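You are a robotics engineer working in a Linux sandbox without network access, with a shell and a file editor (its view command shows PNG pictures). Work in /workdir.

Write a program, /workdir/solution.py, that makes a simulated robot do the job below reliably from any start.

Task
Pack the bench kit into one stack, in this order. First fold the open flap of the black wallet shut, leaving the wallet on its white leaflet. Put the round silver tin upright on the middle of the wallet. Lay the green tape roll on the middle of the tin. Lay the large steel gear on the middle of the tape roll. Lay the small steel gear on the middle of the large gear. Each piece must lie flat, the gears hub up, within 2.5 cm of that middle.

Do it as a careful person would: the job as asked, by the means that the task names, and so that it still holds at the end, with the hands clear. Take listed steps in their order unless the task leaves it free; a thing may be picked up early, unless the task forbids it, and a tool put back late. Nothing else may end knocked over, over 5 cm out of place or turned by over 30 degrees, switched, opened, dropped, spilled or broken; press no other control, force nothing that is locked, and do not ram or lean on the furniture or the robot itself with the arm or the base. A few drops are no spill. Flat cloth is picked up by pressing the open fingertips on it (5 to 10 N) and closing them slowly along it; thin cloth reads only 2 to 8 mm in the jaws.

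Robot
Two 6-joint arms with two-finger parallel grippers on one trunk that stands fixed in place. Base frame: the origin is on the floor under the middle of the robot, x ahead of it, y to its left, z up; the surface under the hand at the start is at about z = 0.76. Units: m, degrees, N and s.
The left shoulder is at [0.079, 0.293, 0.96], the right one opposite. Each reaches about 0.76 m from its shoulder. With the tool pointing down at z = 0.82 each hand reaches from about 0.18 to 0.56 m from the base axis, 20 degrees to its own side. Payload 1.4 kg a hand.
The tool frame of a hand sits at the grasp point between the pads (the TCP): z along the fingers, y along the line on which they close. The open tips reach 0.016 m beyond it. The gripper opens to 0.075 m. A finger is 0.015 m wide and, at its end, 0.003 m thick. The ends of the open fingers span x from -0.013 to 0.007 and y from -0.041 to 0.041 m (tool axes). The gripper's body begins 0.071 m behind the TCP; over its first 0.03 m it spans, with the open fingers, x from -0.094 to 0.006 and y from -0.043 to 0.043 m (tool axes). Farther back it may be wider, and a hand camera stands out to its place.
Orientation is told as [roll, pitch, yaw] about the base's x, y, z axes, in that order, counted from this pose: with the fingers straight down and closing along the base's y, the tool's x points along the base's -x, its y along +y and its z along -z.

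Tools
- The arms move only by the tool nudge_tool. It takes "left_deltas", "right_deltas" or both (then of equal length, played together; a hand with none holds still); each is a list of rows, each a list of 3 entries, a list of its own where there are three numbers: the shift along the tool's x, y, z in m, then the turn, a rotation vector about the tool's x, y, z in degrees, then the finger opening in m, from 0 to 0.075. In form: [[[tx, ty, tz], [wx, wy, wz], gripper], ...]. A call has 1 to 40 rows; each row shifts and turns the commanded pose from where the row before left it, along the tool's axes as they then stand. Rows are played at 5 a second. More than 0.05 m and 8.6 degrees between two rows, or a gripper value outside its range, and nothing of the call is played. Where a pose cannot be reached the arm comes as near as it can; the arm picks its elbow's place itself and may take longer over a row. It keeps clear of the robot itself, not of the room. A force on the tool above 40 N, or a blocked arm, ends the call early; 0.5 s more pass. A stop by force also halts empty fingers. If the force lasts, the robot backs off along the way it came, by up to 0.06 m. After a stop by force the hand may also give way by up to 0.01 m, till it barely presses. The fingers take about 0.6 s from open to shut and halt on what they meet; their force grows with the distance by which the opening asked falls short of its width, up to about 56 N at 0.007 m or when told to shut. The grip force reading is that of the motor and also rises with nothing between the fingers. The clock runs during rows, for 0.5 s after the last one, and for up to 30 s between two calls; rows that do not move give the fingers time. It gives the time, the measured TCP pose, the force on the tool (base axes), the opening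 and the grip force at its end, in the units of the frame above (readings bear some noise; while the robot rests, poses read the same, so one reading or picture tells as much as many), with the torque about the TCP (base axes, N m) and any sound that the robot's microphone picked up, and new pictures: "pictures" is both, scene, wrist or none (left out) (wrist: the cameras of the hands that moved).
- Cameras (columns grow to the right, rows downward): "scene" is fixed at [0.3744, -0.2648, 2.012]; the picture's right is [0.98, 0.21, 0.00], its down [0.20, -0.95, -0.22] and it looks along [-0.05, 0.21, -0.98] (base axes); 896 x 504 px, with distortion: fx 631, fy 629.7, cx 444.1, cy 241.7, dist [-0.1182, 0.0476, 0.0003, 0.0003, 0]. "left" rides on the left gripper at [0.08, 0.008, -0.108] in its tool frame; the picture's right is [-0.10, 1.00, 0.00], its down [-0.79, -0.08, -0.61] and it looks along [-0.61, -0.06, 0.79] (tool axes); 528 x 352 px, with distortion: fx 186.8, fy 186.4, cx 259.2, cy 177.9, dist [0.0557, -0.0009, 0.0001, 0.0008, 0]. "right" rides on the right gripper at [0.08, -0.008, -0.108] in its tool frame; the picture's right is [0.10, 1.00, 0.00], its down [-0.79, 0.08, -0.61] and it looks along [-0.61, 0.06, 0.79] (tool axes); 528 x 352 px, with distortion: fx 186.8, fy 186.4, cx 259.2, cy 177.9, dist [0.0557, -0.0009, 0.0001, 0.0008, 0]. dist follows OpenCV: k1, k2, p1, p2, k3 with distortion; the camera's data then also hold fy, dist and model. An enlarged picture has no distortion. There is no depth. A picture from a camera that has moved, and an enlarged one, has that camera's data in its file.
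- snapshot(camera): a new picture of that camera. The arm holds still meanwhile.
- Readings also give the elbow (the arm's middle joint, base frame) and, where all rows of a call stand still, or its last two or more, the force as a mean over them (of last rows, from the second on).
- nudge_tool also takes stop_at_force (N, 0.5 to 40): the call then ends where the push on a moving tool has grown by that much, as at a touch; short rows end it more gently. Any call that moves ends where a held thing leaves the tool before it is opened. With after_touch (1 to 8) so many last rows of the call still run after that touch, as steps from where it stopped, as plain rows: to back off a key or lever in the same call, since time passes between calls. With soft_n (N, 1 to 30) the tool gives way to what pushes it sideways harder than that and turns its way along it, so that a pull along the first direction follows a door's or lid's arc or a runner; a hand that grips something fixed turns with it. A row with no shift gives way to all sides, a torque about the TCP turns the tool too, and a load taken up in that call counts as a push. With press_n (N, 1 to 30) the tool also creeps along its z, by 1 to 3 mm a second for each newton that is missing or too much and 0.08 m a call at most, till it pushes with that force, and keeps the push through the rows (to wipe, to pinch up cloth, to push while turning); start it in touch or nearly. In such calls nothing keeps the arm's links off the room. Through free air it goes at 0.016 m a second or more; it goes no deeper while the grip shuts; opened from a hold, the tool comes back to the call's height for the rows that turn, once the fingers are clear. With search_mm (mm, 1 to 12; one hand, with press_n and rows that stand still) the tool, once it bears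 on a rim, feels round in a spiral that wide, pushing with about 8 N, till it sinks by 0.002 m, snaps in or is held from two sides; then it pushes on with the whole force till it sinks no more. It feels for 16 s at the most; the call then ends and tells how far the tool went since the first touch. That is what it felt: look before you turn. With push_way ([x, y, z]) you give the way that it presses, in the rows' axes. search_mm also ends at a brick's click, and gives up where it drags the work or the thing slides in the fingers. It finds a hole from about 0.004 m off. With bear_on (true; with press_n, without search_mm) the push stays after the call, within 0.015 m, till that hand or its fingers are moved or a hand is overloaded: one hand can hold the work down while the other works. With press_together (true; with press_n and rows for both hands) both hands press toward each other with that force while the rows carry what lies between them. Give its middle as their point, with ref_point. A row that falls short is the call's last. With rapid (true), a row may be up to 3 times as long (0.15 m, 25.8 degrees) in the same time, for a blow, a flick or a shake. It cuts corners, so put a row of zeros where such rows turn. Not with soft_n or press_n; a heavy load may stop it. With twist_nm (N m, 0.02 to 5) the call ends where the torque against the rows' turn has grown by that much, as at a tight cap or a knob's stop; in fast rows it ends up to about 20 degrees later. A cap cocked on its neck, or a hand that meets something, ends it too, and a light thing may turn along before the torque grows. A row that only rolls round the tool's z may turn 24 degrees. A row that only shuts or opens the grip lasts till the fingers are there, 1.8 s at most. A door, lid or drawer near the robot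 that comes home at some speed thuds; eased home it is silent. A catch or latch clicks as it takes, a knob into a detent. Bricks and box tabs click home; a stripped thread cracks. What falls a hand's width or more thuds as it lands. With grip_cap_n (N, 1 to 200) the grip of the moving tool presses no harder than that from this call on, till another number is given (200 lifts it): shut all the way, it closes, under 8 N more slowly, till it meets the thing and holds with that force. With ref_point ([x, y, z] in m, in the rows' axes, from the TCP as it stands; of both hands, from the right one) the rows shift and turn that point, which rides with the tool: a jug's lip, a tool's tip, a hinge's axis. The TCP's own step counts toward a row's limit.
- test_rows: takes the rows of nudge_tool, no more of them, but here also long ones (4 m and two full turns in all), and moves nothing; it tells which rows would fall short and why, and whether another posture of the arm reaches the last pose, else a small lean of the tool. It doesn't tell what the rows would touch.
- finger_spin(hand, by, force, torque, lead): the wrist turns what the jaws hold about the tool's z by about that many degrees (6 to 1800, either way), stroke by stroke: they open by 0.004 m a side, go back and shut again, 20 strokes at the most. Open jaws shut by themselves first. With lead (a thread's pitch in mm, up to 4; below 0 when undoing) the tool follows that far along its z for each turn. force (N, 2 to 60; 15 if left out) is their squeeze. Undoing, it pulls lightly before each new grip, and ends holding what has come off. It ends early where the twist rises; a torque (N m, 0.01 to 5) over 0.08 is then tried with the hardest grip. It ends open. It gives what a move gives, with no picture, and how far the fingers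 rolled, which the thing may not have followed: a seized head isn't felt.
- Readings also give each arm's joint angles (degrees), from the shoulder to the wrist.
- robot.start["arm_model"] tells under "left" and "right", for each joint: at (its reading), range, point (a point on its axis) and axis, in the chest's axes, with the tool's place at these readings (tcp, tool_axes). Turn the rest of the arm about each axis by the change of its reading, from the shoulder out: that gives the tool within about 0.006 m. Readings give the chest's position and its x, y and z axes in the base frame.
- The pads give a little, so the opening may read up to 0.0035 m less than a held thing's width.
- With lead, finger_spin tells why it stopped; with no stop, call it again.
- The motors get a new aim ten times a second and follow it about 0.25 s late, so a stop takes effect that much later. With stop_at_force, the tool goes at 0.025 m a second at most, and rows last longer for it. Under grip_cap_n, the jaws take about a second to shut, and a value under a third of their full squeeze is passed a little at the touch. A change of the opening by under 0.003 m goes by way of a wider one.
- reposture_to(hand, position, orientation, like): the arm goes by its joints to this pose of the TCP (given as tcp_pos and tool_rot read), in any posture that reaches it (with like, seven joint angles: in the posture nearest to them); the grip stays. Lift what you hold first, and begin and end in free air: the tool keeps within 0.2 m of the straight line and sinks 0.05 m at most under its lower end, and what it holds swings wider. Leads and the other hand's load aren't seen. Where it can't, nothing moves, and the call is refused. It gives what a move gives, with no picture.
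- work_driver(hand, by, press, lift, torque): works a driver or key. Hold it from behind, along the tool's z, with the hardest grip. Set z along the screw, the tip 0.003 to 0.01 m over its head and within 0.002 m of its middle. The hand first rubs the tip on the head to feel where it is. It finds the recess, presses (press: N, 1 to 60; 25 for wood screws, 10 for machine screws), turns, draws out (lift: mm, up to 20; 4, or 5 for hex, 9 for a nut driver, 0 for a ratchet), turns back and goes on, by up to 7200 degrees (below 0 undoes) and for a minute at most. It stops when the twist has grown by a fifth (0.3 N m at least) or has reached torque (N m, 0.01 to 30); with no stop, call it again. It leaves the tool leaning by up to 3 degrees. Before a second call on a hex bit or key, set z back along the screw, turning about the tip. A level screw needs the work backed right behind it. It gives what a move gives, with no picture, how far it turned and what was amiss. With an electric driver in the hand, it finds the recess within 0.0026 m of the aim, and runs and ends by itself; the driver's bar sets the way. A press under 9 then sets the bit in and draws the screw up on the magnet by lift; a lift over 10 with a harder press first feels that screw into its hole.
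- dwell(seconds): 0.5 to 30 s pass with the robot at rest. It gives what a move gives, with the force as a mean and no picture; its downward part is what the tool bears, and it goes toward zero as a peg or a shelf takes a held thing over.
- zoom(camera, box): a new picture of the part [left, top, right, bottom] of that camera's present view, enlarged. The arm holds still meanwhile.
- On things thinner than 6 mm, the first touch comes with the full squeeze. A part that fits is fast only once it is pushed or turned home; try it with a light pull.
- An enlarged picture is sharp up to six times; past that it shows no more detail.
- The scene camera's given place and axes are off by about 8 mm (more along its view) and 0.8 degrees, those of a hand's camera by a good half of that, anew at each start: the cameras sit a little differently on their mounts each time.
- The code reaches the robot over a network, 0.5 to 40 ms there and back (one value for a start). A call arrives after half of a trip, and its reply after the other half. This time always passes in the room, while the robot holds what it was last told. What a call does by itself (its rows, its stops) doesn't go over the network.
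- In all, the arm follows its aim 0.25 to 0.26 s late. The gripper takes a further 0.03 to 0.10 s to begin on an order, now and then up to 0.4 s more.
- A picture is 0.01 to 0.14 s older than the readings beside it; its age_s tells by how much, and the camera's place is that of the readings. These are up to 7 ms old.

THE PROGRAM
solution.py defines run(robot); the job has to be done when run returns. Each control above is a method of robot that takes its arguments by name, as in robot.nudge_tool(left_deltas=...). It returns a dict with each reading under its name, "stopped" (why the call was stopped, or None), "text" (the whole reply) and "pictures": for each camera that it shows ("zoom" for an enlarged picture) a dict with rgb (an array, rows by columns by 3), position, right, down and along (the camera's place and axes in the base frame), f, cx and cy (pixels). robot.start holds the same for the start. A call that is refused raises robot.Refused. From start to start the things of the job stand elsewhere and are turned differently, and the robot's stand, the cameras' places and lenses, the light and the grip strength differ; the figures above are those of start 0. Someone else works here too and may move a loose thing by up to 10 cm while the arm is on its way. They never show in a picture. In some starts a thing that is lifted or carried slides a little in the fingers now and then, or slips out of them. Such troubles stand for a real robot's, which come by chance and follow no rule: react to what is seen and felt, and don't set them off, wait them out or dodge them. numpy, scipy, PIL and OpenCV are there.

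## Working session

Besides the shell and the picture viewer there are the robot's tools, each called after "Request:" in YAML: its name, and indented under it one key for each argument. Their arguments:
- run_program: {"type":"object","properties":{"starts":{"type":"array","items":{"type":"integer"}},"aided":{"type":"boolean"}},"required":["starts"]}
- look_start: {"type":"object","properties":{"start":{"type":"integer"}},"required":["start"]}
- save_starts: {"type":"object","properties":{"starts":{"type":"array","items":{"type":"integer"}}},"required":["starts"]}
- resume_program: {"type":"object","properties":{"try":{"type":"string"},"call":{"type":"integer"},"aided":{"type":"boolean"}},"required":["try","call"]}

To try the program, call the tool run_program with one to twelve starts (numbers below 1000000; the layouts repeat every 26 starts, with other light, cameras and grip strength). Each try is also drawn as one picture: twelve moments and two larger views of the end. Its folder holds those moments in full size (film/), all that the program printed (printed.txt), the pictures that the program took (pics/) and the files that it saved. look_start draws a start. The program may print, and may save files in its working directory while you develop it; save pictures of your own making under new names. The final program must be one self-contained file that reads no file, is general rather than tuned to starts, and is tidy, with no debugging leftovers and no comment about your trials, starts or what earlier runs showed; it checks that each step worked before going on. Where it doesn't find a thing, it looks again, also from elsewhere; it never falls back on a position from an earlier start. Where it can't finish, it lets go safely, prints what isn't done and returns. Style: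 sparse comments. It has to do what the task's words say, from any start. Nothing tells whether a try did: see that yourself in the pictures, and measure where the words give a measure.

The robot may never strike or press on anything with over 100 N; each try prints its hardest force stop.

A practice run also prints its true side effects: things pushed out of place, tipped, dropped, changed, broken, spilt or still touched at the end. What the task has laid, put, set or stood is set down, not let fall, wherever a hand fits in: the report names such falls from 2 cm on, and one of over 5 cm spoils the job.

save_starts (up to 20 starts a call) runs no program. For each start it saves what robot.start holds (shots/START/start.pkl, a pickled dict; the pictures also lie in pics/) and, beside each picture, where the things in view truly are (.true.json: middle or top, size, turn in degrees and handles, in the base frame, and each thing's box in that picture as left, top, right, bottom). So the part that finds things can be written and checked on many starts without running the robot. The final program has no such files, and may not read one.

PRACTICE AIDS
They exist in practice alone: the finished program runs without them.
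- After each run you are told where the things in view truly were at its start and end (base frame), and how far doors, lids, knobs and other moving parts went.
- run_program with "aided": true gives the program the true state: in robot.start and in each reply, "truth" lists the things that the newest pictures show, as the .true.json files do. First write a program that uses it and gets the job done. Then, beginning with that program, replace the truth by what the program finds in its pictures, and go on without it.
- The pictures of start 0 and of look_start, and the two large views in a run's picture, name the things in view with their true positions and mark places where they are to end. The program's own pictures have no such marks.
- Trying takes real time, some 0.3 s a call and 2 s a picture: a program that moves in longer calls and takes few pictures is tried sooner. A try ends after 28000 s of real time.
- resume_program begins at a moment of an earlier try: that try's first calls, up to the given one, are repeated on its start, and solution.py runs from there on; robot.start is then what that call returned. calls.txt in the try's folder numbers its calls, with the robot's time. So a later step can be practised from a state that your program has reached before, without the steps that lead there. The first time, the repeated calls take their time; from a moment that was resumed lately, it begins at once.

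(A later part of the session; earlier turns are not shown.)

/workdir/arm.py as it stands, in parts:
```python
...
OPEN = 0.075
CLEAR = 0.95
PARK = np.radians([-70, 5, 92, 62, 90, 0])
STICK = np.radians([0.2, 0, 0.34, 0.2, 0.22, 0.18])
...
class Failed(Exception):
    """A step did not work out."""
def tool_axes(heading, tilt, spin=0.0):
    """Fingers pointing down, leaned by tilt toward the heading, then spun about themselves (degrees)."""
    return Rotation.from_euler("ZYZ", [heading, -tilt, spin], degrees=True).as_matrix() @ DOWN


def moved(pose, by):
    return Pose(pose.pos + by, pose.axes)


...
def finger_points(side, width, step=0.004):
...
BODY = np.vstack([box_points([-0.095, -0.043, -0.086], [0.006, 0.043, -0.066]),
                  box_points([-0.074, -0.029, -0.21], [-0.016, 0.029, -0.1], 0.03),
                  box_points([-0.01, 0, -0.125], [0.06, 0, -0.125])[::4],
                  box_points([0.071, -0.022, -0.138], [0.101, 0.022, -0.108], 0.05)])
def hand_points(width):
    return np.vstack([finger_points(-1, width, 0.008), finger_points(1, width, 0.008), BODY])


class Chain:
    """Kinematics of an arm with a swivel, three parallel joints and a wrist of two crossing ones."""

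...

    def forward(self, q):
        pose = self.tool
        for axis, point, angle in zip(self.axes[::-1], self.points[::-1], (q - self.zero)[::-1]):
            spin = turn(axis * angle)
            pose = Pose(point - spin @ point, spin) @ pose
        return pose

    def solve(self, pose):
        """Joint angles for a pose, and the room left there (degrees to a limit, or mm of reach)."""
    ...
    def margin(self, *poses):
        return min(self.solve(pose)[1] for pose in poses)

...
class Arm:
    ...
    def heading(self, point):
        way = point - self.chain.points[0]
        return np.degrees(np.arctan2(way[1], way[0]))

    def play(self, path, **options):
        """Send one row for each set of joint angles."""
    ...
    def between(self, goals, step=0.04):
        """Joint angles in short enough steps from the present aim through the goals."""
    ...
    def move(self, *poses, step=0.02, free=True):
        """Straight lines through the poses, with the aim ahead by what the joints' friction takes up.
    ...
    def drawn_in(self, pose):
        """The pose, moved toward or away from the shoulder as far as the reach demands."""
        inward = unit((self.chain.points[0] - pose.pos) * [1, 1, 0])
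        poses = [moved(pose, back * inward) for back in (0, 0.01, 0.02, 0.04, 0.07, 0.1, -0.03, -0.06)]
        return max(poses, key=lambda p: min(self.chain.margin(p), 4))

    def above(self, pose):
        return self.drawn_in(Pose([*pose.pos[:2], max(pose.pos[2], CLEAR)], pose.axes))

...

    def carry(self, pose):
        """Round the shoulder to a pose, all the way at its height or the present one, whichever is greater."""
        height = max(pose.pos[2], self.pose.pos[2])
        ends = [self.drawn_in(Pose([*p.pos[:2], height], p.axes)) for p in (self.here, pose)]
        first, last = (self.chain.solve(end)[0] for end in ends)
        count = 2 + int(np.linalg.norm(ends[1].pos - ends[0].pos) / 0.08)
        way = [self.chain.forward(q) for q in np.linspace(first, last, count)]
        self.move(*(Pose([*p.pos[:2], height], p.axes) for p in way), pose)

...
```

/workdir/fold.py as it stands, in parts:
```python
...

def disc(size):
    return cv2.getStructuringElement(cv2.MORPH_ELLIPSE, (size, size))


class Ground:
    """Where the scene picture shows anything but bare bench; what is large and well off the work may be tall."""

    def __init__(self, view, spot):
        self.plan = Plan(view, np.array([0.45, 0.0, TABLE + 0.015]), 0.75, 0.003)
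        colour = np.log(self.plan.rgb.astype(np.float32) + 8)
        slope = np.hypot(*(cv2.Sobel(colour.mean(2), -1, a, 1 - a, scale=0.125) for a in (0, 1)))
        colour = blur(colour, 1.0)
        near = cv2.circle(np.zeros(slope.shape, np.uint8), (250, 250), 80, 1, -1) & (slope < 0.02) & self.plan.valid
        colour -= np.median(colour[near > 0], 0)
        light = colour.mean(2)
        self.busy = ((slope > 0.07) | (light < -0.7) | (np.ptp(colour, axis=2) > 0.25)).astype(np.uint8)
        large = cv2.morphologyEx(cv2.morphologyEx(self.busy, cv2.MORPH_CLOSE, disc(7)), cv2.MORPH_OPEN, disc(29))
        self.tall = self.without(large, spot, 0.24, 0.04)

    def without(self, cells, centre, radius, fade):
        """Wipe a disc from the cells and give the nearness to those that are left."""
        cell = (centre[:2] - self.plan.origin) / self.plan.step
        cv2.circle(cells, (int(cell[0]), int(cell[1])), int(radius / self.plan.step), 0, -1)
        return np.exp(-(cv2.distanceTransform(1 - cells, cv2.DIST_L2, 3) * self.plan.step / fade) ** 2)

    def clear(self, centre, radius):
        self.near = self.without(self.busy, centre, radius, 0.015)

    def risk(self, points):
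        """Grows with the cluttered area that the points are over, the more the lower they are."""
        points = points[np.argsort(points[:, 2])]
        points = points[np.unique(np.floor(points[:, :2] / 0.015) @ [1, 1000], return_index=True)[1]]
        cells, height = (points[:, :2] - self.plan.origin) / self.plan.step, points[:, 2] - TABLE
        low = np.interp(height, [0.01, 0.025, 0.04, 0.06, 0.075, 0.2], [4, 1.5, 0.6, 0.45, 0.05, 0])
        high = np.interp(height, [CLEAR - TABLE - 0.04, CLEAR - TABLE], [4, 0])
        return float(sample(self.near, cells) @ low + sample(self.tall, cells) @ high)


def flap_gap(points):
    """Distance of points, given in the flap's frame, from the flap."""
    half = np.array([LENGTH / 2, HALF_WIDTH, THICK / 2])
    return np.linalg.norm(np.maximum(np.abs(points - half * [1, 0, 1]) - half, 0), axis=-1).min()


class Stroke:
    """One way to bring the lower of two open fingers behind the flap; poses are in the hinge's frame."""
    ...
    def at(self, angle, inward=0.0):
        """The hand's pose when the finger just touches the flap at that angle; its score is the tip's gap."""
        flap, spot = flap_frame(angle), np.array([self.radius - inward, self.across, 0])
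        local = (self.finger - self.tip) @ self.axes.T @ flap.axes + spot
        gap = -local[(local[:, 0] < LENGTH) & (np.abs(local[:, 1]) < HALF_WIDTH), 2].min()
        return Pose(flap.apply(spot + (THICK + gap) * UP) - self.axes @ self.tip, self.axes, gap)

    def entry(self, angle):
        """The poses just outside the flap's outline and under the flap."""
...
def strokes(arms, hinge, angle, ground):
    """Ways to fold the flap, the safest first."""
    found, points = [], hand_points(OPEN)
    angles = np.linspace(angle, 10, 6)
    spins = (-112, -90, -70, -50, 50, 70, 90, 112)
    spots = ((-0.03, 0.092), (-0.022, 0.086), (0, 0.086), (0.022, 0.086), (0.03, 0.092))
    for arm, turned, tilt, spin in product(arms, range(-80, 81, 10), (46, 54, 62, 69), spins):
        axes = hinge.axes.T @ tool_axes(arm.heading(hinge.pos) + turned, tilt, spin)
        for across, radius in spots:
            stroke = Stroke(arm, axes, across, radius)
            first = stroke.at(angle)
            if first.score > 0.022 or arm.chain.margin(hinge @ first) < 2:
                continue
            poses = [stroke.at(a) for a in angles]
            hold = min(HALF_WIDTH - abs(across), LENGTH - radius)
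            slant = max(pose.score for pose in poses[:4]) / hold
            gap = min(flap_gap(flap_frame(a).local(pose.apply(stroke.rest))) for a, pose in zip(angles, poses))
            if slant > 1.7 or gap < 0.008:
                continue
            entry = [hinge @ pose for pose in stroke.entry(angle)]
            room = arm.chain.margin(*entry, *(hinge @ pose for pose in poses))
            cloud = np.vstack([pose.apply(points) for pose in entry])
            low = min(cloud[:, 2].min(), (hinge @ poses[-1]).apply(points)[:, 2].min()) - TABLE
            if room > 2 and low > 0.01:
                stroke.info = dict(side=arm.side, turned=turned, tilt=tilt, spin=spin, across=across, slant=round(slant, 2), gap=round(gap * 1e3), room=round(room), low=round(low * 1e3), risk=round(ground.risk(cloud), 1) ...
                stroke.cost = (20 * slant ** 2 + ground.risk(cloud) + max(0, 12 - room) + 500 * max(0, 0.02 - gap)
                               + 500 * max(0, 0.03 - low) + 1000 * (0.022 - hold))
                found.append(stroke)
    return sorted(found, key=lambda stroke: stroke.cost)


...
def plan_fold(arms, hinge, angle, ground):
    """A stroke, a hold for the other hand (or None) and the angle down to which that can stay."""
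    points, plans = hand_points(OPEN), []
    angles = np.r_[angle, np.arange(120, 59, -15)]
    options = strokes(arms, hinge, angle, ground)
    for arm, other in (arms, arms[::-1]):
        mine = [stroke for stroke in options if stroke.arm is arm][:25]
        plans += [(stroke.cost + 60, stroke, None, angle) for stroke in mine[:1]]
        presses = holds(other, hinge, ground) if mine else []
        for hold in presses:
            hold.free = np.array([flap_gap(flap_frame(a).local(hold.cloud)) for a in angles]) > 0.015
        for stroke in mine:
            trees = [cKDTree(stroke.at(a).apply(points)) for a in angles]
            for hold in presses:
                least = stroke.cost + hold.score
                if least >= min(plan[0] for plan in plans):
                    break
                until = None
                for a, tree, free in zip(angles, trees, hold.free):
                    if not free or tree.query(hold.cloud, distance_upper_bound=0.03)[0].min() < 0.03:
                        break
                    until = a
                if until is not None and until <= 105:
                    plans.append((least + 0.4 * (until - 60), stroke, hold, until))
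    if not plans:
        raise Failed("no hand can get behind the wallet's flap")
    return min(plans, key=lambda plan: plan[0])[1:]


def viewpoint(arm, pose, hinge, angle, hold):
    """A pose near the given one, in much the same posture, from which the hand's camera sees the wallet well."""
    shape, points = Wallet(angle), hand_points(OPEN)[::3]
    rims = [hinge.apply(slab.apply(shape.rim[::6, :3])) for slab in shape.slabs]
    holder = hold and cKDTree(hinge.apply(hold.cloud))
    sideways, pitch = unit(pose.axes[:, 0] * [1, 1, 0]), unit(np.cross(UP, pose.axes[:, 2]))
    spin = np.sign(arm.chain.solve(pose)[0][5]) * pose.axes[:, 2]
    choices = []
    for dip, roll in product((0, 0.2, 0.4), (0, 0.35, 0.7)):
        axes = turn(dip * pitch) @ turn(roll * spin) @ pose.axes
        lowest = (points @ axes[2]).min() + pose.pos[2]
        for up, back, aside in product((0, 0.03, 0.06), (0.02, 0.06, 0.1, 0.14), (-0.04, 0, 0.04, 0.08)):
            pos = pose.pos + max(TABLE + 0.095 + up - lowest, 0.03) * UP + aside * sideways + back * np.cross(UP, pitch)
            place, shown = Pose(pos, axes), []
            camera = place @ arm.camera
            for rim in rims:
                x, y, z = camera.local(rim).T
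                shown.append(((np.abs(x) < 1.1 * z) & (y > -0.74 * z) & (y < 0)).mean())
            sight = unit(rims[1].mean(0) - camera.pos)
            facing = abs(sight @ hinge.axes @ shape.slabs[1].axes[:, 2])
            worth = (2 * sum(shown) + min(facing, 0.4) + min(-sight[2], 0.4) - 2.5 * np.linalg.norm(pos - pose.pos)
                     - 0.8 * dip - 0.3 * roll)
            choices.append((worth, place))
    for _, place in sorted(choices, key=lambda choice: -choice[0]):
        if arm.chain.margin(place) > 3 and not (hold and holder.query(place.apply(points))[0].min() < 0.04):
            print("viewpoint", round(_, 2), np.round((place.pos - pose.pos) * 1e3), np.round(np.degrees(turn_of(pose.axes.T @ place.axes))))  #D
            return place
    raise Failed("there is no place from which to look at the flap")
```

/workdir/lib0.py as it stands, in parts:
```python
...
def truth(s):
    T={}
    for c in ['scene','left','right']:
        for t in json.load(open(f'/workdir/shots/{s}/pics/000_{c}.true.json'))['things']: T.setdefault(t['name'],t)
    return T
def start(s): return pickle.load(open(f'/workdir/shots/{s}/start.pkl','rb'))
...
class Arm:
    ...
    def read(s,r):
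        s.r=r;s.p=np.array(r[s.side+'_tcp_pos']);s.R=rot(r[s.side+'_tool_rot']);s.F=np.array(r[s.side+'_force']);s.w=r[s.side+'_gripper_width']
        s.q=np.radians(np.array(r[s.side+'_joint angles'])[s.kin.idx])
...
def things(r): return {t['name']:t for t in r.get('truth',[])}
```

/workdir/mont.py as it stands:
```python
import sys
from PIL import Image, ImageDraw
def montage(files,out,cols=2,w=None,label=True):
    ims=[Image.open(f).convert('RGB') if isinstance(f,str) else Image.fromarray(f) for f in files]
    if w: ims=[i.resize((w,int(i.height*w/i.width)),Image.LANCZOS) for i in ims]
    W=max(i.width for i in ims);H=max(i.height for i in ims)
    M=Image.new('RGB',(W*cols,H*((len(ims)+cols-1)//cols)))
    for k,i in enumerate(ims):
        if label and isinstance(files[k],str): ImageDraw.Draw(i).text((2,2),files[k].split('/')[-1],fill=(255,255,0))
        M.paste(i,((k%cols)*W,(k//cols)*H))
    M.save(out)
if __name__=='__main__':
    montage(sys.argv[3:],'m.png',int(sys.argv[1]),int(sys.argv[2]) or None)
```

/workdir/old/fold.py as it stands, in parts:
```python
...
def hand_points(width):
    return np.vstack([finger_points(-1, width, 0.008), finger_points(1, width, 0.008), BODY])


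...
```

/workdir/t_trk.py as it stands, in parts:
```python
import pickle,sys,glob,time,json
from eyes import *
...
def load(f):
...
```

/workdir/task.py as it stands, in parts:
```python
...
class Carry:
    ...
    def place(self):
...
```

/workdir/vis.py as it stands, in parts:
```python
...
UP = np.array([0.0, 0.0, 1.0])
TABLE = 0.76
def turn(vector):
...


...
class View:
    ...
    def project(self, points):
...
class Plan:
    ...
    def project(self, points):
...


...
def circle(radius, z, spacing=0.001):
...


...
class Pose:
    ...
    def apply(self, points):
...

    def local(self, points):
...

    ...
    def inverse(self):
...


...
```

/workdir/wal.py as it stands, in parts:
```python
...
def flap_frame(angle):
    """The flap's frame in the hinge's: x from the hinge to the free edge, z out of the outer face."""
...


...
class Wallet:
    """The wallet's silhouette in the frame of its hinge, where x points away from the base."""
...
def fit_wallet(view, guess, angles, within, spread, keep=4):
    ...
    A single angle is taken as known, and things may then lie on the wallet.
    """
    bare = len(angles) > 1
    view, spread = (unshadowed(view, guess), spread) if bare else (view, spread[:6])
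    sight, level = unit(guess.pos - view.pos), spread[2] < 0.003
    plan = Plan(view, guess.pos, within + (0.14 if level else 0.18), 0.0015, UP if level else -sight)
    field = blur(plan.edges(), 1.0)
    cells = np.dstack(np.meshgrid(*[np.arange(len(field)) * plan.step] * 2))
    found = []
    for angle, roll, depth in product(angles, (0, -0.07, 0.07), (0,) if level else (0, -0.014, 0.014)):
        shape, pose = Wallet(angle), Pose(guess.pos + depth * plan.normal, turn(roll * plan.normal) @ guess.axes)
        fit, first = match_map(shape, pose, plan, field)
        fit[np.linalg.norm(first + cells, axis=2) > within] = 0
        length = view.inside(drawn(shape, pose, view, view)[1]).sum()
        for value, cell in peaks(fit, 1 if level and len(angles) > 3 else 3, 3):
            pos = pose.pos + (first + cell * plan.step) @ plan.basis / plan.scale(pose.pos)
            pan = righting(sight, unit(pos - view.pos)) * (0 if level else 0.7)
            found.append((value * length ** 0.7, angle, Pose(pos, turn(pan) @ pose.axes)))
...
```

```bash
cd /workdir && cat > t_view.py <<'E'
from fold import *
from lib0 import start,truth
from t_trk import load
import time,sys,glob
np.set_printoptions(precision=3,suppress=True,linewidth=200)
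class R: pass
class G:
    def risk(self,p): return 0.
    def loom(self,p): return 0.
def bench(n):
    for m in (n,n+26):
        if m>=40: continue
        T=truth(m)
        if 'measuring jug' in T and n!=6: return Pose(np.r_[T['measuring jug']['centre'][:2],0])
        if 'stepper tester' in T and n!=6: return Pose(np.r_[np.array(T['stepper tester']['centre'][:2])+[-.21,-.3],0])
        k='brass-pinion round stepper motor'
        if k in T:
            A=turn(np.radians(T[k]['yaw']+146)*UP); return Pose(np.r_[T[k]['centre'][:2],0]+A@[-.202,-.703,0],A)
    return Pose([.44,-.53,0])
def limb(arm,pose):
    c=arm.chain;q=c.solve(pose)[0];P=Pose([0,0,0]);pts=[]
    for axis,point,angle in zip(c.axes,c.points,q-c.zero):
        pts.append(P.apply(point)); s=turn(axis*angle); P=P@Pose(point-s@point,s)
    return np.vstack([np.linspace(pts[2],pts[3],10),np.linspace(pts[3],pts[4],4)])
def gap(B,pts):
    L=B.local(pts); jug=np.hypot(np.maximum(np.hypot(L[:,0],L[:,1]-.02)-.085,0),np.maximum(L[:,2]-.956,0))
    bath=np.linalg.norm(np.maximum(np.abs(L-[.26,0.03,.76])-[.1,.14,.17],0),axis=1)
    return np.array([jug.min(),bath.min()])
def clearance(B,arm,poses):
    return np.round(np.min([np.minimum(gap(B,p.apply(hand_points(OPEN))),gap(B,limb(arm,p))-.035) for p in poses],0)*1e3).astype(int)
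def parked(n):
    for d in sorted(glob.glob(f'runs/02[1-57-9]_start{n}')+glob.glob(f'runs/0[3-9]?_start{n}'))[::-1]:
        f=[x for x in sorted(glob.glob(d+'/pics/*scene.png')) if not x.split('/')[-1].startswith('000')]
        if f: return load(f[0])
if __name__=='__main__':
  for n in [int(a) for a in sys.argv[1:]] or range(26):
    r=R();r.start=start(n);T=truth(n);arms=[Arm(r,'left'),Arm(r,'right')]
    if 'wallet flap' not in T: print(n,'no');continue
    y=np.radians(T['wallet']['yaw']);hinge=Pose(T['wallet flap']['pivot'],turn(y*UP));angle=T['wallet flap']['now']
    for a in arms:
        v=View(r.start['pictures'][a.side]);a.camera=a.pose.inverse()@Pose(v.pos,v.axes)
    t=time.time(); B=bench(n); v=parked(n); g=G()
    if v:
        g=Ground(v,hinge.pos)
        for x, radius in ((-0.08, 0.075), (-0.04, 0.075), (0, 0.055), (-0.055 * np.cos(np.radians(angle)), 0.05)): g.clear(hinge.apply(np.array([x, 0, 0])), radius)
    s,h,u=plan_fold(arms,hinge,angle,g)
    print(n,'g' if v else '',*s.info.values(),h and h.info,u,end=' ')
    vp=viewpoint(s.arm,hinge@s.entry(angle)[0],hinge,angle,h,g)
    print('      gaps stroke',clearance(B,s.arm,[hinge@p for p in s.entry(angle)]),'view',clearance(B,s.arm,[vp]),'hold',h and clearance(B,arms[s.arm is arms[0]],[hinge@h]),round(time.time()-t,1))
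E
python3 - <<'E'
s=open('/workdir/fold.py').read()
s=s.replace('''def disc(size):
    return cv2.getStructuringElement(cv2.MORPH_ELLIPSE, (size, size))


''','')
s=s.replace('what is large and well off the work may be tall','what stands well off the work may be tall')
s=s.replace('''        large = cv2.morphologyEx(cv2.morphologyEx(self.busy, cv2.MORPH_CLOSE, disc(7)), cv2.MORPH_OPEN, disc(29))
        self.tall = self.without(large, spot, 0.24, 0.04)
''','''        self.tall = self.without(self.busy.copy(), spot, 0.28, 0.04)
''')
s=s.replace("high = np.interp(height, [CLEAR - TABLE - 0.04, CLEAR - TABLE], [4, 0])","high = np.interp(height, [0.2, 0.24], [0.0, 0])")
s=s.replace("def viewpoint(arm, pose, hinge, angle, hold):","def viewpoint(arm, pose, hinge, angle, hold, ground):")
open('/workdir/fold.py','w').write(s)
E
(python3 t_view.py $(seq 0 12) > /tmp/a.txt &) ; python3 t_view.py $(seq 13 25) > /tmp/b.txt; sleep 20; cat /tmp/a.txt /tmp/b.txt | sed 's/viewpoint.*//' | paste - - | cut -c1-220
```

```text
0 g left -30 62 70 -0.022 0.13 50 41 33 8.6 (15, 28, -45, 0, 39) 60.0 	      gaps stroke [510 430] view [511 465] hold [235 207] 3.1
1 g right 20 69 90 0.022 0.36 43 15 30 12.0 (0, 40, 45, 0, 14) 60.0 	      gaps stroke [135  66] view [135 115] hold [450 368] 2.1
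2 g right 60 62 -70 0.022 0.12 50 11 34 16.6 (15, 28, 45, 0, 64) 60.0 	      gaps stroke [112   2] view [88 87] hold [399 335] 2.4
3  right 50 62 -70 0.022 0.11 50 26 33 0.0 (0, 28, 90, 0, 17) 60.0 	      gaps stroke [78 -8] view [83 38] hold [364 307] 2.0
4 g left 10 46 90 0.022 0.23 51 25 32 11.5 (60, 28, -90, 0, 37) 60.0 	      gaps stroke [435 429] view [468 473] hold [225 173] 5.7
5 g right 40 69 -50 0.03 0.54 48 12 29 22.4 (30, 40, 45, 0.018, 39) 60.0 	      gaps stroke [128  34] view [80 63] hold [353 330] 0.7
6 g left -60 54 70 -0.03 0.47 46 27 32 13.6 None 150.0 	      gaps stroke [514 403] view [639 563] hold None 1.0
7 g left -10 69 70 -0.022 0.27 46 47 29 15.6 (0, 28, -45, 0, 27) 60.0 	      gaps stroke [506 426] view [508 458] hold [241 202] 1.7
8 g right 50 62 -70 0.022 0.1 50 27 34 8.5 (0, 28, 45, 0, 48) 60.0 	      gaps stroke [ 0 15] view [ 60 100] hold [333 270] 2.7
9 g right 40 62 -50 -0.022 0.17 33 18 36 2.2 (0, 40, -90, 0, 28) 60.0 	      gaps stroke [139  72] view [154 122] hold [366 287] 1.6
10  right -20 62 -90 0 0.01 48 13 34 0.0 (-30, 40, 90, -0.018, 19) 60.0 	      gaps stroke [251 239] view [251 283] hold [413 313] 5.5
11 g left -50 62 70 -0.022 0.15 50 28 34 9.5 (0, 28, -90, 0, 37) 60.0 	      gaps stroke [521 449] view [555 510] hold [232 214] 2.0
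12 g right 60 54 -50 0.022 0.34 48 14 28 12.3 (0, 40, 45, 0, 58) 60.0 	      gaps stroke [112  24] view [63 46] hold [372 319] 1.8
13  left -50 62 90 0 0.04 48 28 34 0.0 (-15, 15, -90, 0, 25) 60.0 	      gaps stroke [504 433] view [536 481] hold [246 205] 3.0
14  left -40 69 70 -0.022 0.22 49 14 32 0.0 (-30, 28, -45, 0, 48) 60.0 	      gaps stroke [481 390] view [572 514] hold [258 217] 1.3
15  left -50 62 70 -0.022 0.1 50 18 32 0.0 (-15, 28, -90, 0, 23) 60.0 	      gaps stroke [489 403] view [513 458] hold [203 171] 1.9
16  right 50 69 -70 0.022 0.16 49 16 34 0.0 (-45, 28, 90, 0, 12) 60.0 	      gaps stroke [ 79 -12] view [58 22] hold [422 330] 1.7
17 g left -20 69 50 -0.03 1.5 21 12 16 47.4 (0, 40, -45, -0.018, 33) 75.0 	      gaps stroke [494 366] view [506 438] hold [247 259] 0.6
18  right 50 62 -90 0 0.06 48 26 34 0.0 (15, 15, 90, 0, 14) 60.0 	      gaps stroke [157  44] view [158 105] hold [436 353] 2.9
19  left -30 69 50 -0.022 0.68 31 15 16 0.0 (15, 40, -90, 0, 43) 60.0 	      gaps stroke [505 382] view [558 494] hold [225 220] 0.5
20 g right 20 69 -50 0.03 0.67 42 6 28 23.4 (15, 40, 45, 0.018, 63) 60.0 	      gaps stroke [120  66] view [132  83] hold [379 333] 0.7
21  left -10 69 50 -0.022 0.62 34 14 20 0.0 (30, 28, -90, -0.018, 30) 60.0 	      gaps stroke [482 358] view [503 443] hold [224 157] 0.6
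22  right 60 62 -90 0 0.07 48 26 34 0.0 (-45, 28, 90, 0, 32) 60.0 	      gaps stroke [ 75 -14] view [83 53] hold [383 322] 3.1
23  left -40 69 70 -0.022 0.43 42 15 28 0.0 (-15, 28, 90, 0, 52) 60.0 	      gaps stroke [458 361] view [572 515] hold [286 266] 1.0
24  left -10 62 90 0 0.01 48 36 34 0.0 (30, 40, -90, 0, 14) 60.0 	      gaps stroke [492 432] view [521 473] hold [223 165] 4.7
25  right 40 62 -90 0.022 0.02 48 18 34 0.0 (-15, 28, 90, 0, 16) 60.0 	      gaps stroke [135  84] view [137 122] hold [462 402] 3.3
```

```bash
cd /workdir && cat > t_bath.py <<'E'
from t_view import *
from PIL import Image
import itertools
lo,hi=np.array(eval(sys.argv[1])),np.array(eval(sys.argv[2]))
fs=[]
for n in (8,10,19,6,12,22):
    v=View(start(n)['pictures']['scene']); B=bench(n); im=v.rgb.copy()
    C=np.array(list(itertools.product(*zip(lo,hi))))
    uv=v.project(B.apply(C))
    for i,j in itertools.combinations(range(8),2):
        if (C[i]!=C[j]).sum()==1: cv2.line(im,tuple(int(x) for x in uv[i]),tuple(int(x) for x in uv[j]),(255,0,0),1)
    for r,z in ((.081,.956),(.06,.76)):
        for p in v.project(B.apply(circle(r,z,.005)[:,:3]+[0,0.0,0])): cv2.circle(im,(int(p[0]),int(p[1])),1,(255,0,255),-1)
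    c=v.project(B.apply(np.array([.15,.03,.85]))).astype(int); 
    Image.fromarray(im).crop((c[0]-170,c[1]-150,c[0]+170,c[1]+150)).resize((680,600)).save(f'/tmp/b{n}.png'); fs.append(f'/tmp/b{n}.png')
print(*fs)
E
python3 mont.py 3 600 $(python3 t_bath.py "[.16,-.11,.76]" "[.36,.17,.93]")
```

```text
(no output)
```

View /workdir/m.png

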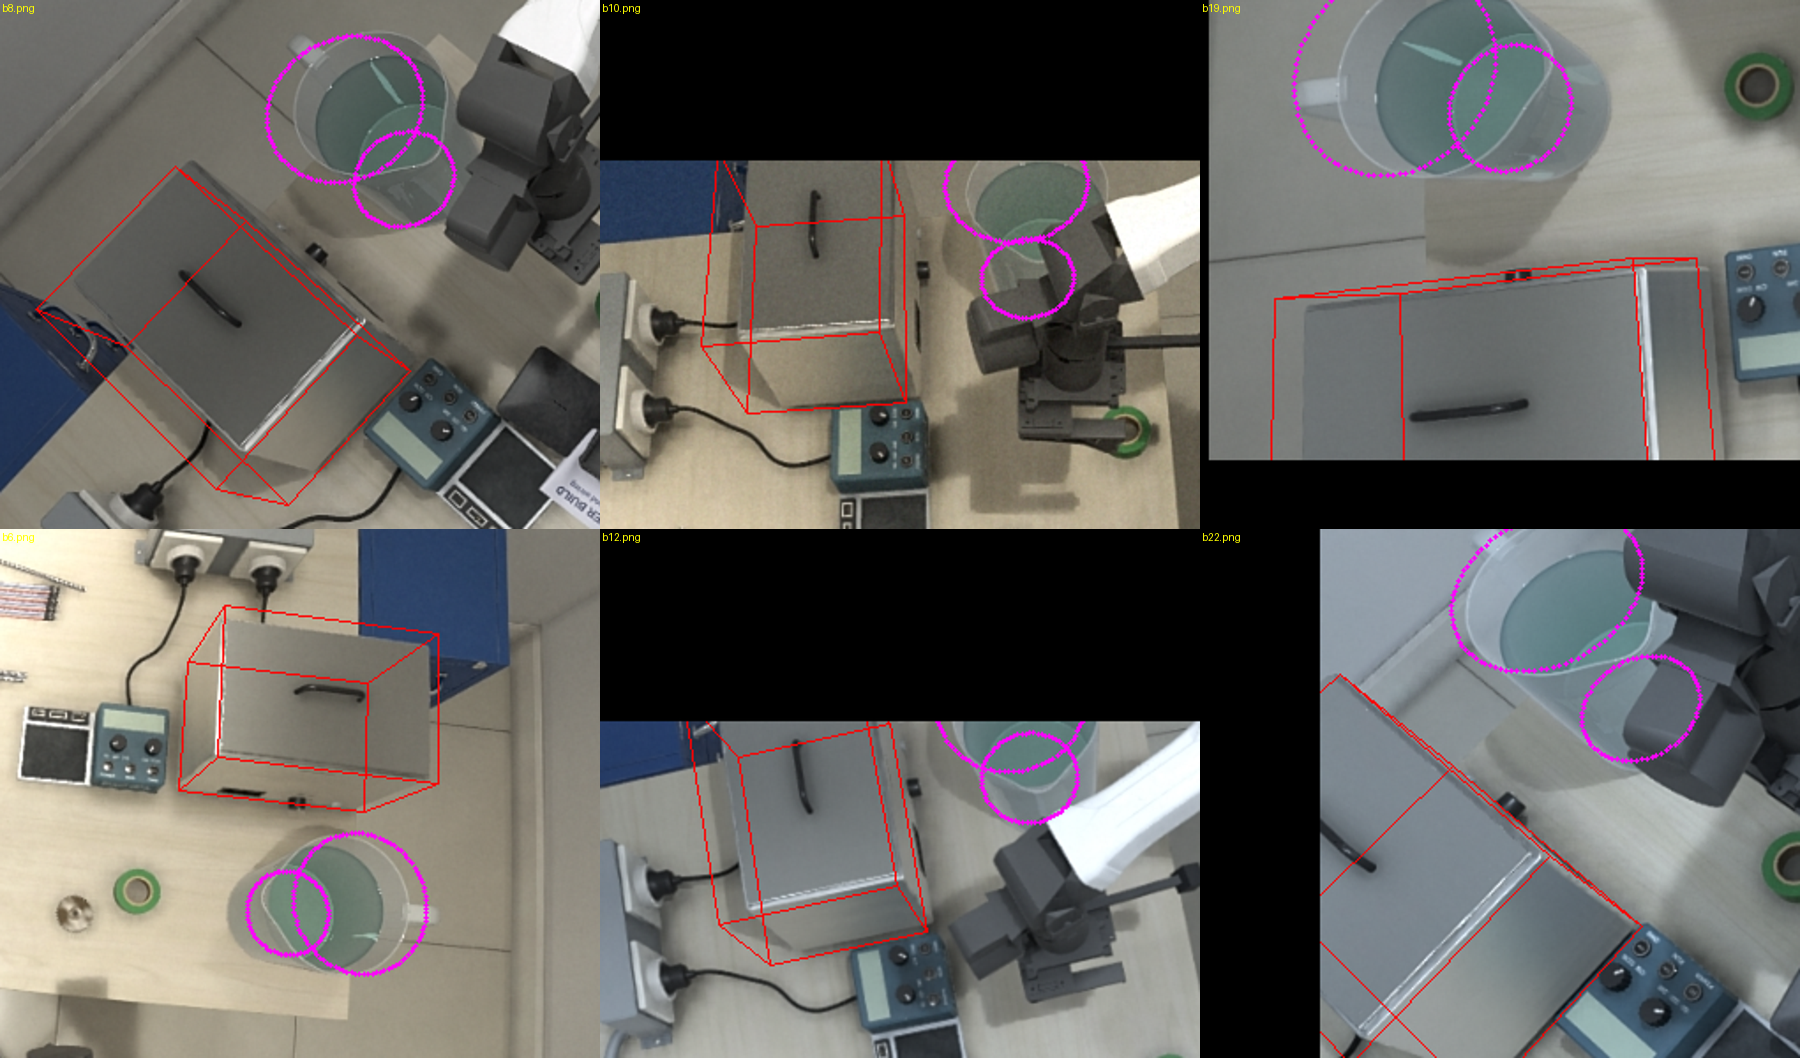

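```bash
cd /workdir && python3 - <<'E'
s=open('arm.py').read()
s=s.replace('''    def forward(self, q):
        pose = self.tool
        for axis, point, angle in zip(self.axes[::-1], self.points[::-1], (q - self.zero)[::-1]):
            spin = turn(axis * angle)
            pose = Pose(point - spin @ point, spin) @ pose
        return pose
''','''    def links(self, q):
        frames = [Pose([0, 0, 0])]
        for axis, point, angle in zip(self.axes, self.points, q - self.zero):
            spin = turn(axis * angle)
            frames.append(frames[-1] @ Pose(point - spin @ point, spin))
        return frames[1:]

    def forward(self, q):
        return self.links(q)[-1] @ self.tool

    def forearm(self, pose):
        """Points along the underside of the forearm and wrist."""
        frames = self.links(self.solve(pose)[0])
        elbow, cuff, wrist = (frames[i].apply(self.points[i]) for i in (2, 3, 4))
        line = np.vstack([np.linspace(elbow, cuff, 14), np.linspace(cuff, wrist, 5)]) - 0.03 * UP
        return np.vstack([line + side * frames[0].axes @ self.axes[1] for side in (-0.03, 0, 0.03)])
''')
s=s.replace("CLEAR = 0.95\n","CLEAR = TABLE + 0.235\n")
a=s.index("    def above(self"); b=s.index("    def carry(self")
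s=s[:a]+'''    def raised(self, q):
        """The joint angles with the shoulder drawn back until the whole hand is clear of the bench's things."""
        while self.chain.forward(q).apply(HULL)[:, 2].min() < CLEAR and q[1] > self.chain.low[1] + 0.1:
            q = q - [0, 0.02, 0, 0, 0, 0]
        return q

    def back_off(self):
        """Lift the fingers off whatever they touch and draw them back along themselves."""
        if self.pose.pos[2] < TABLE + 0.14:
            lifted = self.drawn_in(moved(self.here, 0.025 * UP))
            self.move(lifted, self.drawn_in(moved(lifted, -0.06 * lifted.axes[:, 2])), free=False)

    def swing(self, q):
        """Rise, cross high above the bench, drawn in if the way round is long, and sink to joint angles."""
        wide = abs(q[0] - self.aim[0]) > 0.7
        stops = [self.raised(self.aim), *(np.r_[a[0], PARK[1:]] for a in (self.aim, q) if wide), self.raised(q)]
        way = [self.raised(a + t * (b - a)) for a, b in zip(stops, stops[1:])
               for t in np.linspace(0, 1, 2 + int(np.abs(b - a).max() / 0.4))[1:]]
        self.play(self.between([stops[0], *way, q]))
        self.axes = self.chain.forward(q).axes

    def park(self):
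        if np.abs(self.q - PARK).max() > 0.1:
            self.swing(PARK)

    def travel(self, pose):
        """Go to a pose from anywhere, the last of the way straight down."""
        if self.chain.margin(pose) < 0:
            raise Failed(f"out of the {self.side} arm's reach")
        self.swing(self.chain.solve(self.drawn_in(moved(pose, 0.05 * UP)))[0])
        self.move(pose)

'''+s[b:]
s=s.replace('''    return np.vstack([finger_points(-1, width, 0.008), finger_points(1, width, 0.008), BODY])
''','''    return np.vstack([finger_points(-1, width, 0.008), finger_points(1, width, 0.008), BODY])


HULL = hand_points(OPEN)
''')
open('arm.py','w').write(s)
s=open('fold.py').read()
s=s.replace("spot, 0.28, 0.04)","spot, 0.21, 0.035)").replace("[0.2, 0.24], [0.0, 0])","[0.2, 0.24], [1.0, 0])")
s=s.replace('''            cloud = np.vstack([pose.apply(points) for pose in entry])
            low = min(cloud[:, 2].min(), (hinge @ poses[-1]).apply(points)[:, 2].min()) - TABLE
            if room > 2 and low > 0.01:
''','''            cloud = np.vstack([pose.apply(HULL) for pose in entry] + [arm.chain.forearm(pose) for pose in entry])
            low = min(cloud[:, 2].min(), (hinge @ poses[-1]).apply(HULL)[:, 2].min()) - TABLE
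            if room > 2 and low > 0.01:
''').replace("    found, points = [], hand_points(OPEN)\n    angles","    found = []\n    angles")
s=s.replace("    points, plans = hand_points(OPEN), []\n","    plans = []\n").replace("stroke.at(a).apply(points)","stroke.at(a).apply(HULL)")
s=s.replace("Wallet(angle), hand_points(OPEN)[::3]","Wallet(angle), HULL[::3]")
s=s.replace('''                     - 0.8 * dip - 0.3 * roll)
            choices.append((worth, place))
''','''                     - 0.8 * dip - 0.3 * roll - 0.02 * ground.risk(place.apply(BODY)))
            choices.append((worth, place))
''')
open('fold.py','w').write(s)
E
python3 - <<'E'
import sys; sys.path.insert(0,'/workdir')
from arm import *
from lib0 import start
class R: pass
r=R();r.start=start(0);a=Arm(r,'right')
p=a.chain.forward(PARK);print(p.pos,p.apply(HULL)[:,2].min(),np.degrees(a.chain.low),np.degrees(a.chain.high), np.degrees(a.raised(PARK)))
E
cd /workdir; (python3 t_view.py 0 1 2 4 5 6 7 > /tmp/a.txt &) ; python3 t_view.py 8 9 11 12 17 20 > /tmp/b.txt; sleep 15; cat /tmp/a.txt /tmp/b.txt | sed 's/viewpoint.*//' | paste - - | cut -c1-220
```

```text
[ 0.17554384 -0.61810073  1.01252038] 0.9952502314078295 [-148.  -88.    2.  -88.    2. -118.] [173. 118. 175.  88. 178. 118.] [-70.   5.  92.  62.  90.   0.]
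0 g left -20 69 70 -0.022 0.17 50 44 35 17.9 (15, 28, -45, 0, 39) 60.0 	      gaps stroke [515 434] view [494 446] hold [235 207] 3.3
1 g right 20 69 90 0.022 0.36 43 15 30 45.0 (0, 40, 45, 0, 14) 60.0 	      gaps stroke [135  66] view [135 115] hold [450 368] 2.2
2 g right 0 69 -70 0.022 0.38 43 30 29 34.5 (0, 28, 45, 0.018, 60) 60.0 	      gaps stroke [112  83] view [175 205] hold [416 347] 2.5
4 g left -40 54 90 0.022 0.44 37 34 28 27.5 (45, 15, -90, 0, 39) 60.0 	      gaps stroke [433 439] view [486 491] hold [259 199] 6.1
5 g right 20 54 -50 0.03 0.9 28 16 26 29.6 (-45, 40, -45, 0, 26) 60.0 	      gaps stroke [176 104] view [169 145] hold [369 320] 0.7
6 g left -20 54 50 -0.03 0.89 29 22 26 34.3 None 150.0 	      gaps stroke [505 389] view [532 476] hold None 1.0
7 g left -10 69 70 -0.022 0.27 46 47 29 42.5 (0, 28, -45, 0, 27) 60.0 	      gaps stroke [506 426] view [466 398] hold [241 202] 1.7
8 g right 10 62 -70 0.022 0.25 46 29 32 13.4 (-15, 28, 90, 0, 52) 60.0 	      gaps stroke [42 75] view [115 207] hold [342 275] 3.1
9 g right 30 46 -50 0 0.22 39 14 36 4.2 (0, 40, -90, 0, 28) 60.0 	      gaps stroke [185 115] view [217 147] hold [366 287] 1.8
11 g left -40 46 50 -0.022 0.49 46 48 26 24.2 (15, 28, -90, -0.018, 35) 60.0 	      gaps stroke [506 434] view [549 507] hold [212 189] 2.2
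12 g right 0 69 -50 0.03 0.54 44 29 30 26.5 (-15, 28, -90, 0.018, 14) 60.0 	      gaps stroke [105  75] view [130 184] hold [341 311] 2.2
17 g left -20 69 50 -0.03 1.5 21 12 16 78.7 (15, 40, -90, -0.018, 38) 75.0 	      gaps stroke [494 366] view [522 447] hold [222 217] 0.5
20 g right 0 62 -50 0.03 1.17 23 10 22 55.0 (-15, 28, 45, 0, 20) 90.0 	      gaps stroke [156 119] view [222 148] hold [400 323] 0.7
```

```bash
cd /workdir && sed -i 's/\[0.2, 0.24\], \[1.0, 0\])/[0.2, 0.24], [0.5, 0])/; s/spins = (-112, -90, -70, -50, 50, 70, 90, 112)/spins = (-112, -90, -70, -55, -40, 40, 55, 70, 90, 112)/; s/(46, 54, 62, 69), spins/(46, 54, 62, 69, 75), spins/; s/if slant > 1.7 or gap/if slant > 2.2 or gap/' fold.py && python3 - <<'E'
s=open('/workdir/fold.py').read()
s=s.replace("spots = ((-0.03, 0.092), (-0.022, 0.086), (0, 0.086), (0.022, 0.086), (0.03, 0.092))","spots = ((-0.03, 0.092), (-0.026, 0.074), (-0.022, 0.086), (0, 0.086), (0.022, 0.086), (0.026, 0.074), (0.03, 0.092))")
open('/workdir/fold.py','w').write(s)
E
cat > t_marg.py <<'E'
from t_view import *
rng=np.random.default_rng(0)
for n in [int(a) for a in sys.argv[1:]]:
    r=R();r.start=start(n);T=truth(n);arms=[Arm(r,'left'),Arm(r,'right')]
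    y=np.radians(T['wallet']['yaw'])
    for k in range(4):
        hinge=Pose(np.array(T['wallet flap']['pivot'])+[[0.02,0,0],[0.015,0.02,0],[0.015,-.02,0],[-.01,0,0]][k],turn(y*UP));angle=T['wallet flap']['now']+[3,0,0,-3][k]
        t=time.time();S=strokes(arms,hinge,angle,G()); print(n,k,len(S),*(S[0].info.values() if S else ()),S and S[0].radius,round(time.time()-t,1))
E
python3 t_marg.py 17 19 20 21 5
```

```text
17 0 0 [] 0.5
17 1 2 left -20 69 55 -0.03 1.76 24 3 12 0.0 0.092 0.6
17 2 1 left -20 75 55 -0.03 1.51 28 5 10 0.0 0.092 0.6
17 3 18 left -40 75 55 -0.026 0.77 25 5 15 0.0 0.074 0.6
19 0 14 left -30 75 70 -0.026 0.77 30 9 11 0.0 0.074 0.7
19 1 28 left -30 75 55 -0.022 0.71 34 15 12 0.0 0.086 0.7
19 2 31 left -30 75 55 -0.022 0.66 36 8 13 0.0 0.086 0.7
19 3 81 left -40 75 55 -0.022 0.5 40 11 22 0.0 0.086 0.8
20 0 18 right 10 69 -55 0.026 0.78 21 9 11 0.0 0.074 0.7
20 1 31 right 10 75 -55 0.022 0.7 35 8 13 0.0 0.086 0.7
20 2 50 right 20 75 -55 0.022 0.59 37 7 16 0.0 0.086 0.8
20 3 101 right 20 75 -70 0.022 0.59 39 14 26 0.0 0.086 0.9
21 0 45 left -10 75 55 -0.022 0.62 36 9 12 0.0 0.086 0.8
21 1 85 left -10 75 70 -0.022 0.66 37 15 20 0.0 0.086 0.9
21 2 56 left -10 75 55 -0.022 0.59 37 7 16 0.0 0.086 0.8
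21 3 145 left -20 75 70 -0.022 0.43 43 13 31 0.0 0.086 1.0
5 0 71 right 30 75 -70 0.022 0.58 40 16 18 0.0 0.086 0.9
5 1 109 right 30 69 -55 0.022 0.56 37 16 23 0.0 0.086 0.9
5 2 100 right 40 75 -55 0.022 0.37 43 12 21 0.0 0.086 0.9
5 3 170 right 40 75 -70 0.022 0.38 45 18 31 0.0 0.086 1.0
```

```bash
cd /workdir && cat > t_marg2.py <<'E'
from t_view import *
n=17
r=R();r.start=start(n);T=truth(n);arms=[Arm(r,'left'),Arm(r,'right')]
y=np.radians(T['wallet']['yaw']);print(T['wallet flap'])
hinge=Pose(np.array(T['wallet flap']['pivot'])+[float(sys.argv[1]),0,0],turn(y*UP));angle=T['wallet flap']['now']+1
F=[];angles=np.linspace(angle,10,6)
for arm,turned,tilt,spin in product(arms,range(-60,61,10),(55,62,69,75,80),(-90,-70,-55,-45,-35,-20,20,35,45,55,70,90)):
    axes = hinge.axes.T @ tool_axes(arm.heading(hinge.pos) + turned, tilt, spin)
    for across,radius in product((-.032,-.026,.026,.032),(.055,.065,.075,.085,.095)):
        s=Stroke(arm,axes,across,radius);first=s.at(angle)
        if first.score>.025 or arm.chain.margin(hinge@first)<1: continue
        poses=[s.at(a) for a in angles];hold=min(HALF_WIDTH-abs(across),LENGTH-radius);slant=max(p.score for p in poses[:4])/hold
        gap=min(flap_gap(flap_frame(a).local(p.apply(s.rest))) for a,p in zip(angles,poses))
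        if gap<.008: continue
        entry=[hinge@p for p in s.entry(angle)];room=arm.chain.margin(*entry,*(hinge@p for p in poses))
        cloud=np.vstack([p.apply(HULL) for p in entry]);low=cloud[:,2].min()-TABLE
        if room>1 and low>.005:F.append((round(slant,2),arm.side,turned,tilt,spin,across,radius,round(gap*1e3),round(room),round(low*1e3)))
F.sort()
print(len(F))
for f in F[:14]:print(*f)
E
python3 t_marg2.py 0; python3 t_marg2.py 0.02; grep -vE "follow" runs/025_start17/log.txt | head -22 | cut -c1-220
```

```text
{'name': 'wallet flap', 'centre': [0.704, 0.08, 0.792], 'moves': 'turns', 'axis': [0.0, 1.0, 0.0], 'pivot': [0.655, 0.08, 0.77], 'now': 149.2, 'shut_open': [0.0, 175.0], 'box': [524, 401, 618, 487]}
64
0.78 left -40 69 55 -0.026 0.055 8 1 7
0.78 left -40 75 55 -0.026 0.065 18 3 6
0.82 left -40 69 45 -0.032 0.065 15 1 5
1.0 left -40 69 55 -0.032 0.055 9 3 10
1.0 left -40 75 55 -0.032 0.065 19 4 9
1.03 left -30 69 45 -0.026 0.085 22 4 6
1.04 left -40 75 70 -0.032 0.055 12 2 8
1.05 left -30 69 55 -0.026 0.075 20 6 9
1.05 left -30 75 55 -0.026 0.085 28 8 9
1.08 left -30 80 70 -0.026 0.085 34 5 7
1.13 left -30 69 45 -0.032 0.075 16 12 9
1.13 left -30 69 45 -0.032 0.085 24 6 13
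1.15 left -30 80 55 -0.032 0.095 40 9 7
1.16 left -30 69 55 -0.032 0.065 10 14 11
{'name': 'wallet flap', 'centre': [0.704, 0.08, 0.792], 'moves': 'turns', 'axis': [0.0, 1.0, 0.0], 'pivot': [0.655, 0.08, 0.77], 'now': 149.2, 'shut_open': [0.0, 175.0], 'box': [524, 401, 618, 487]}
9
1.17 left -30 75 55 -0.032 0.065 13 9 5
1.17 left -30 75 55 -0.032 0.075 22 3 9
1.51 left -20 69 45 -0.032 0.085 18 5 8
1.78 left -20 69 55 -0.032 0.075 12 7 7
1.79 left -20 69 70 -0.032 0.075 21 2 7
1.79 left -20 75 55 -0.032 0.085 22 9 7
1.79 left -20 75 55 -0.032 0.095 30 3 11
1.81 left -20 75 70 -0.032 0.085 32 4 9
1.82 left -20 80 70 -0.032 0.095 42 3 7
fingers left 0.994 [-2.5 -0.5  1.8]
fingers right 0.995 [-3.4 -0.5  9.6]
scene wallet 0.927 [0.677 0.069 0.771] yaw 0.548 angle 156.1
wallet left 0.928 off [-11.6  12.9  -5.8] angle 147.8 skew [-1.9 -2.4  3.6]
FAILED no hand can get behind the wallet's flap
scene wallet 0.934 [0.677 0.069 0.771] yaw 0.517 angle 155.9
wallet left 0.953 off [-17.9  14.3  -2.5] angle 149.8 skew [-3.6 -0.7  2.6]
{'side': 'left', 'turned': -20, 'tilt': 69, 'spin': 50, 'across': -0.03, 'slant': np.float64(1.5), 'gap': 21, 'room': 7, 'low': 17, 'risk': 46.5} (30, 40, -90, -0.018, 15) 75.0
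wallet right 0.823 off [-14.   13.    4.8] angle 149.3 skew [-0.  -2.4  0.9]
      stall -6.3(-14.3) -10.5(0.8) -11.2(3.8) -10.8(4.2) -11.8(3.0) [2.3 2.8]
pinned [  1.8   5.2 -12.2] [-7.5 -3.3  4.3]
viewpoint 3.79 [-175.   57.   75.] [-17.  15.  -0.]
wallet left 0.882 off [16.5  5.8 -6.1] angle 147.4 skew [-2.6  3.  -0.8]
      stall 7.9(-0.1) 7.2(7.2) 7.1(3.9) [ 2.5 -2.4]
under [-0.4 -0.4 -1.7] [-3.5  1.2  1.7]
scene wallet 0.852 [0.692 0.069 0.771] yaw 4.2 angle 20.1
wallet left 0.997 off [-16.6  14.4  -2.1] angle 10.3 skew [-0.2  1.3  4.1]
      stall 6.8(6.8) 6.5(3.7) [ 5.1 -2.2]
pressed [ 5.1 -2.2  6.5] [-3.2  1.3  5.9]
scene wallet 0.962 [0.695 0.067 0.771] yaw 4.0 angle 5.4
wallet left 1.0 off [-18.4  12.   -0.4] angle 0.0 skew [-0.7  0.4  3.5]
dragged [-18.5   4.6   0. ] -3.5
```

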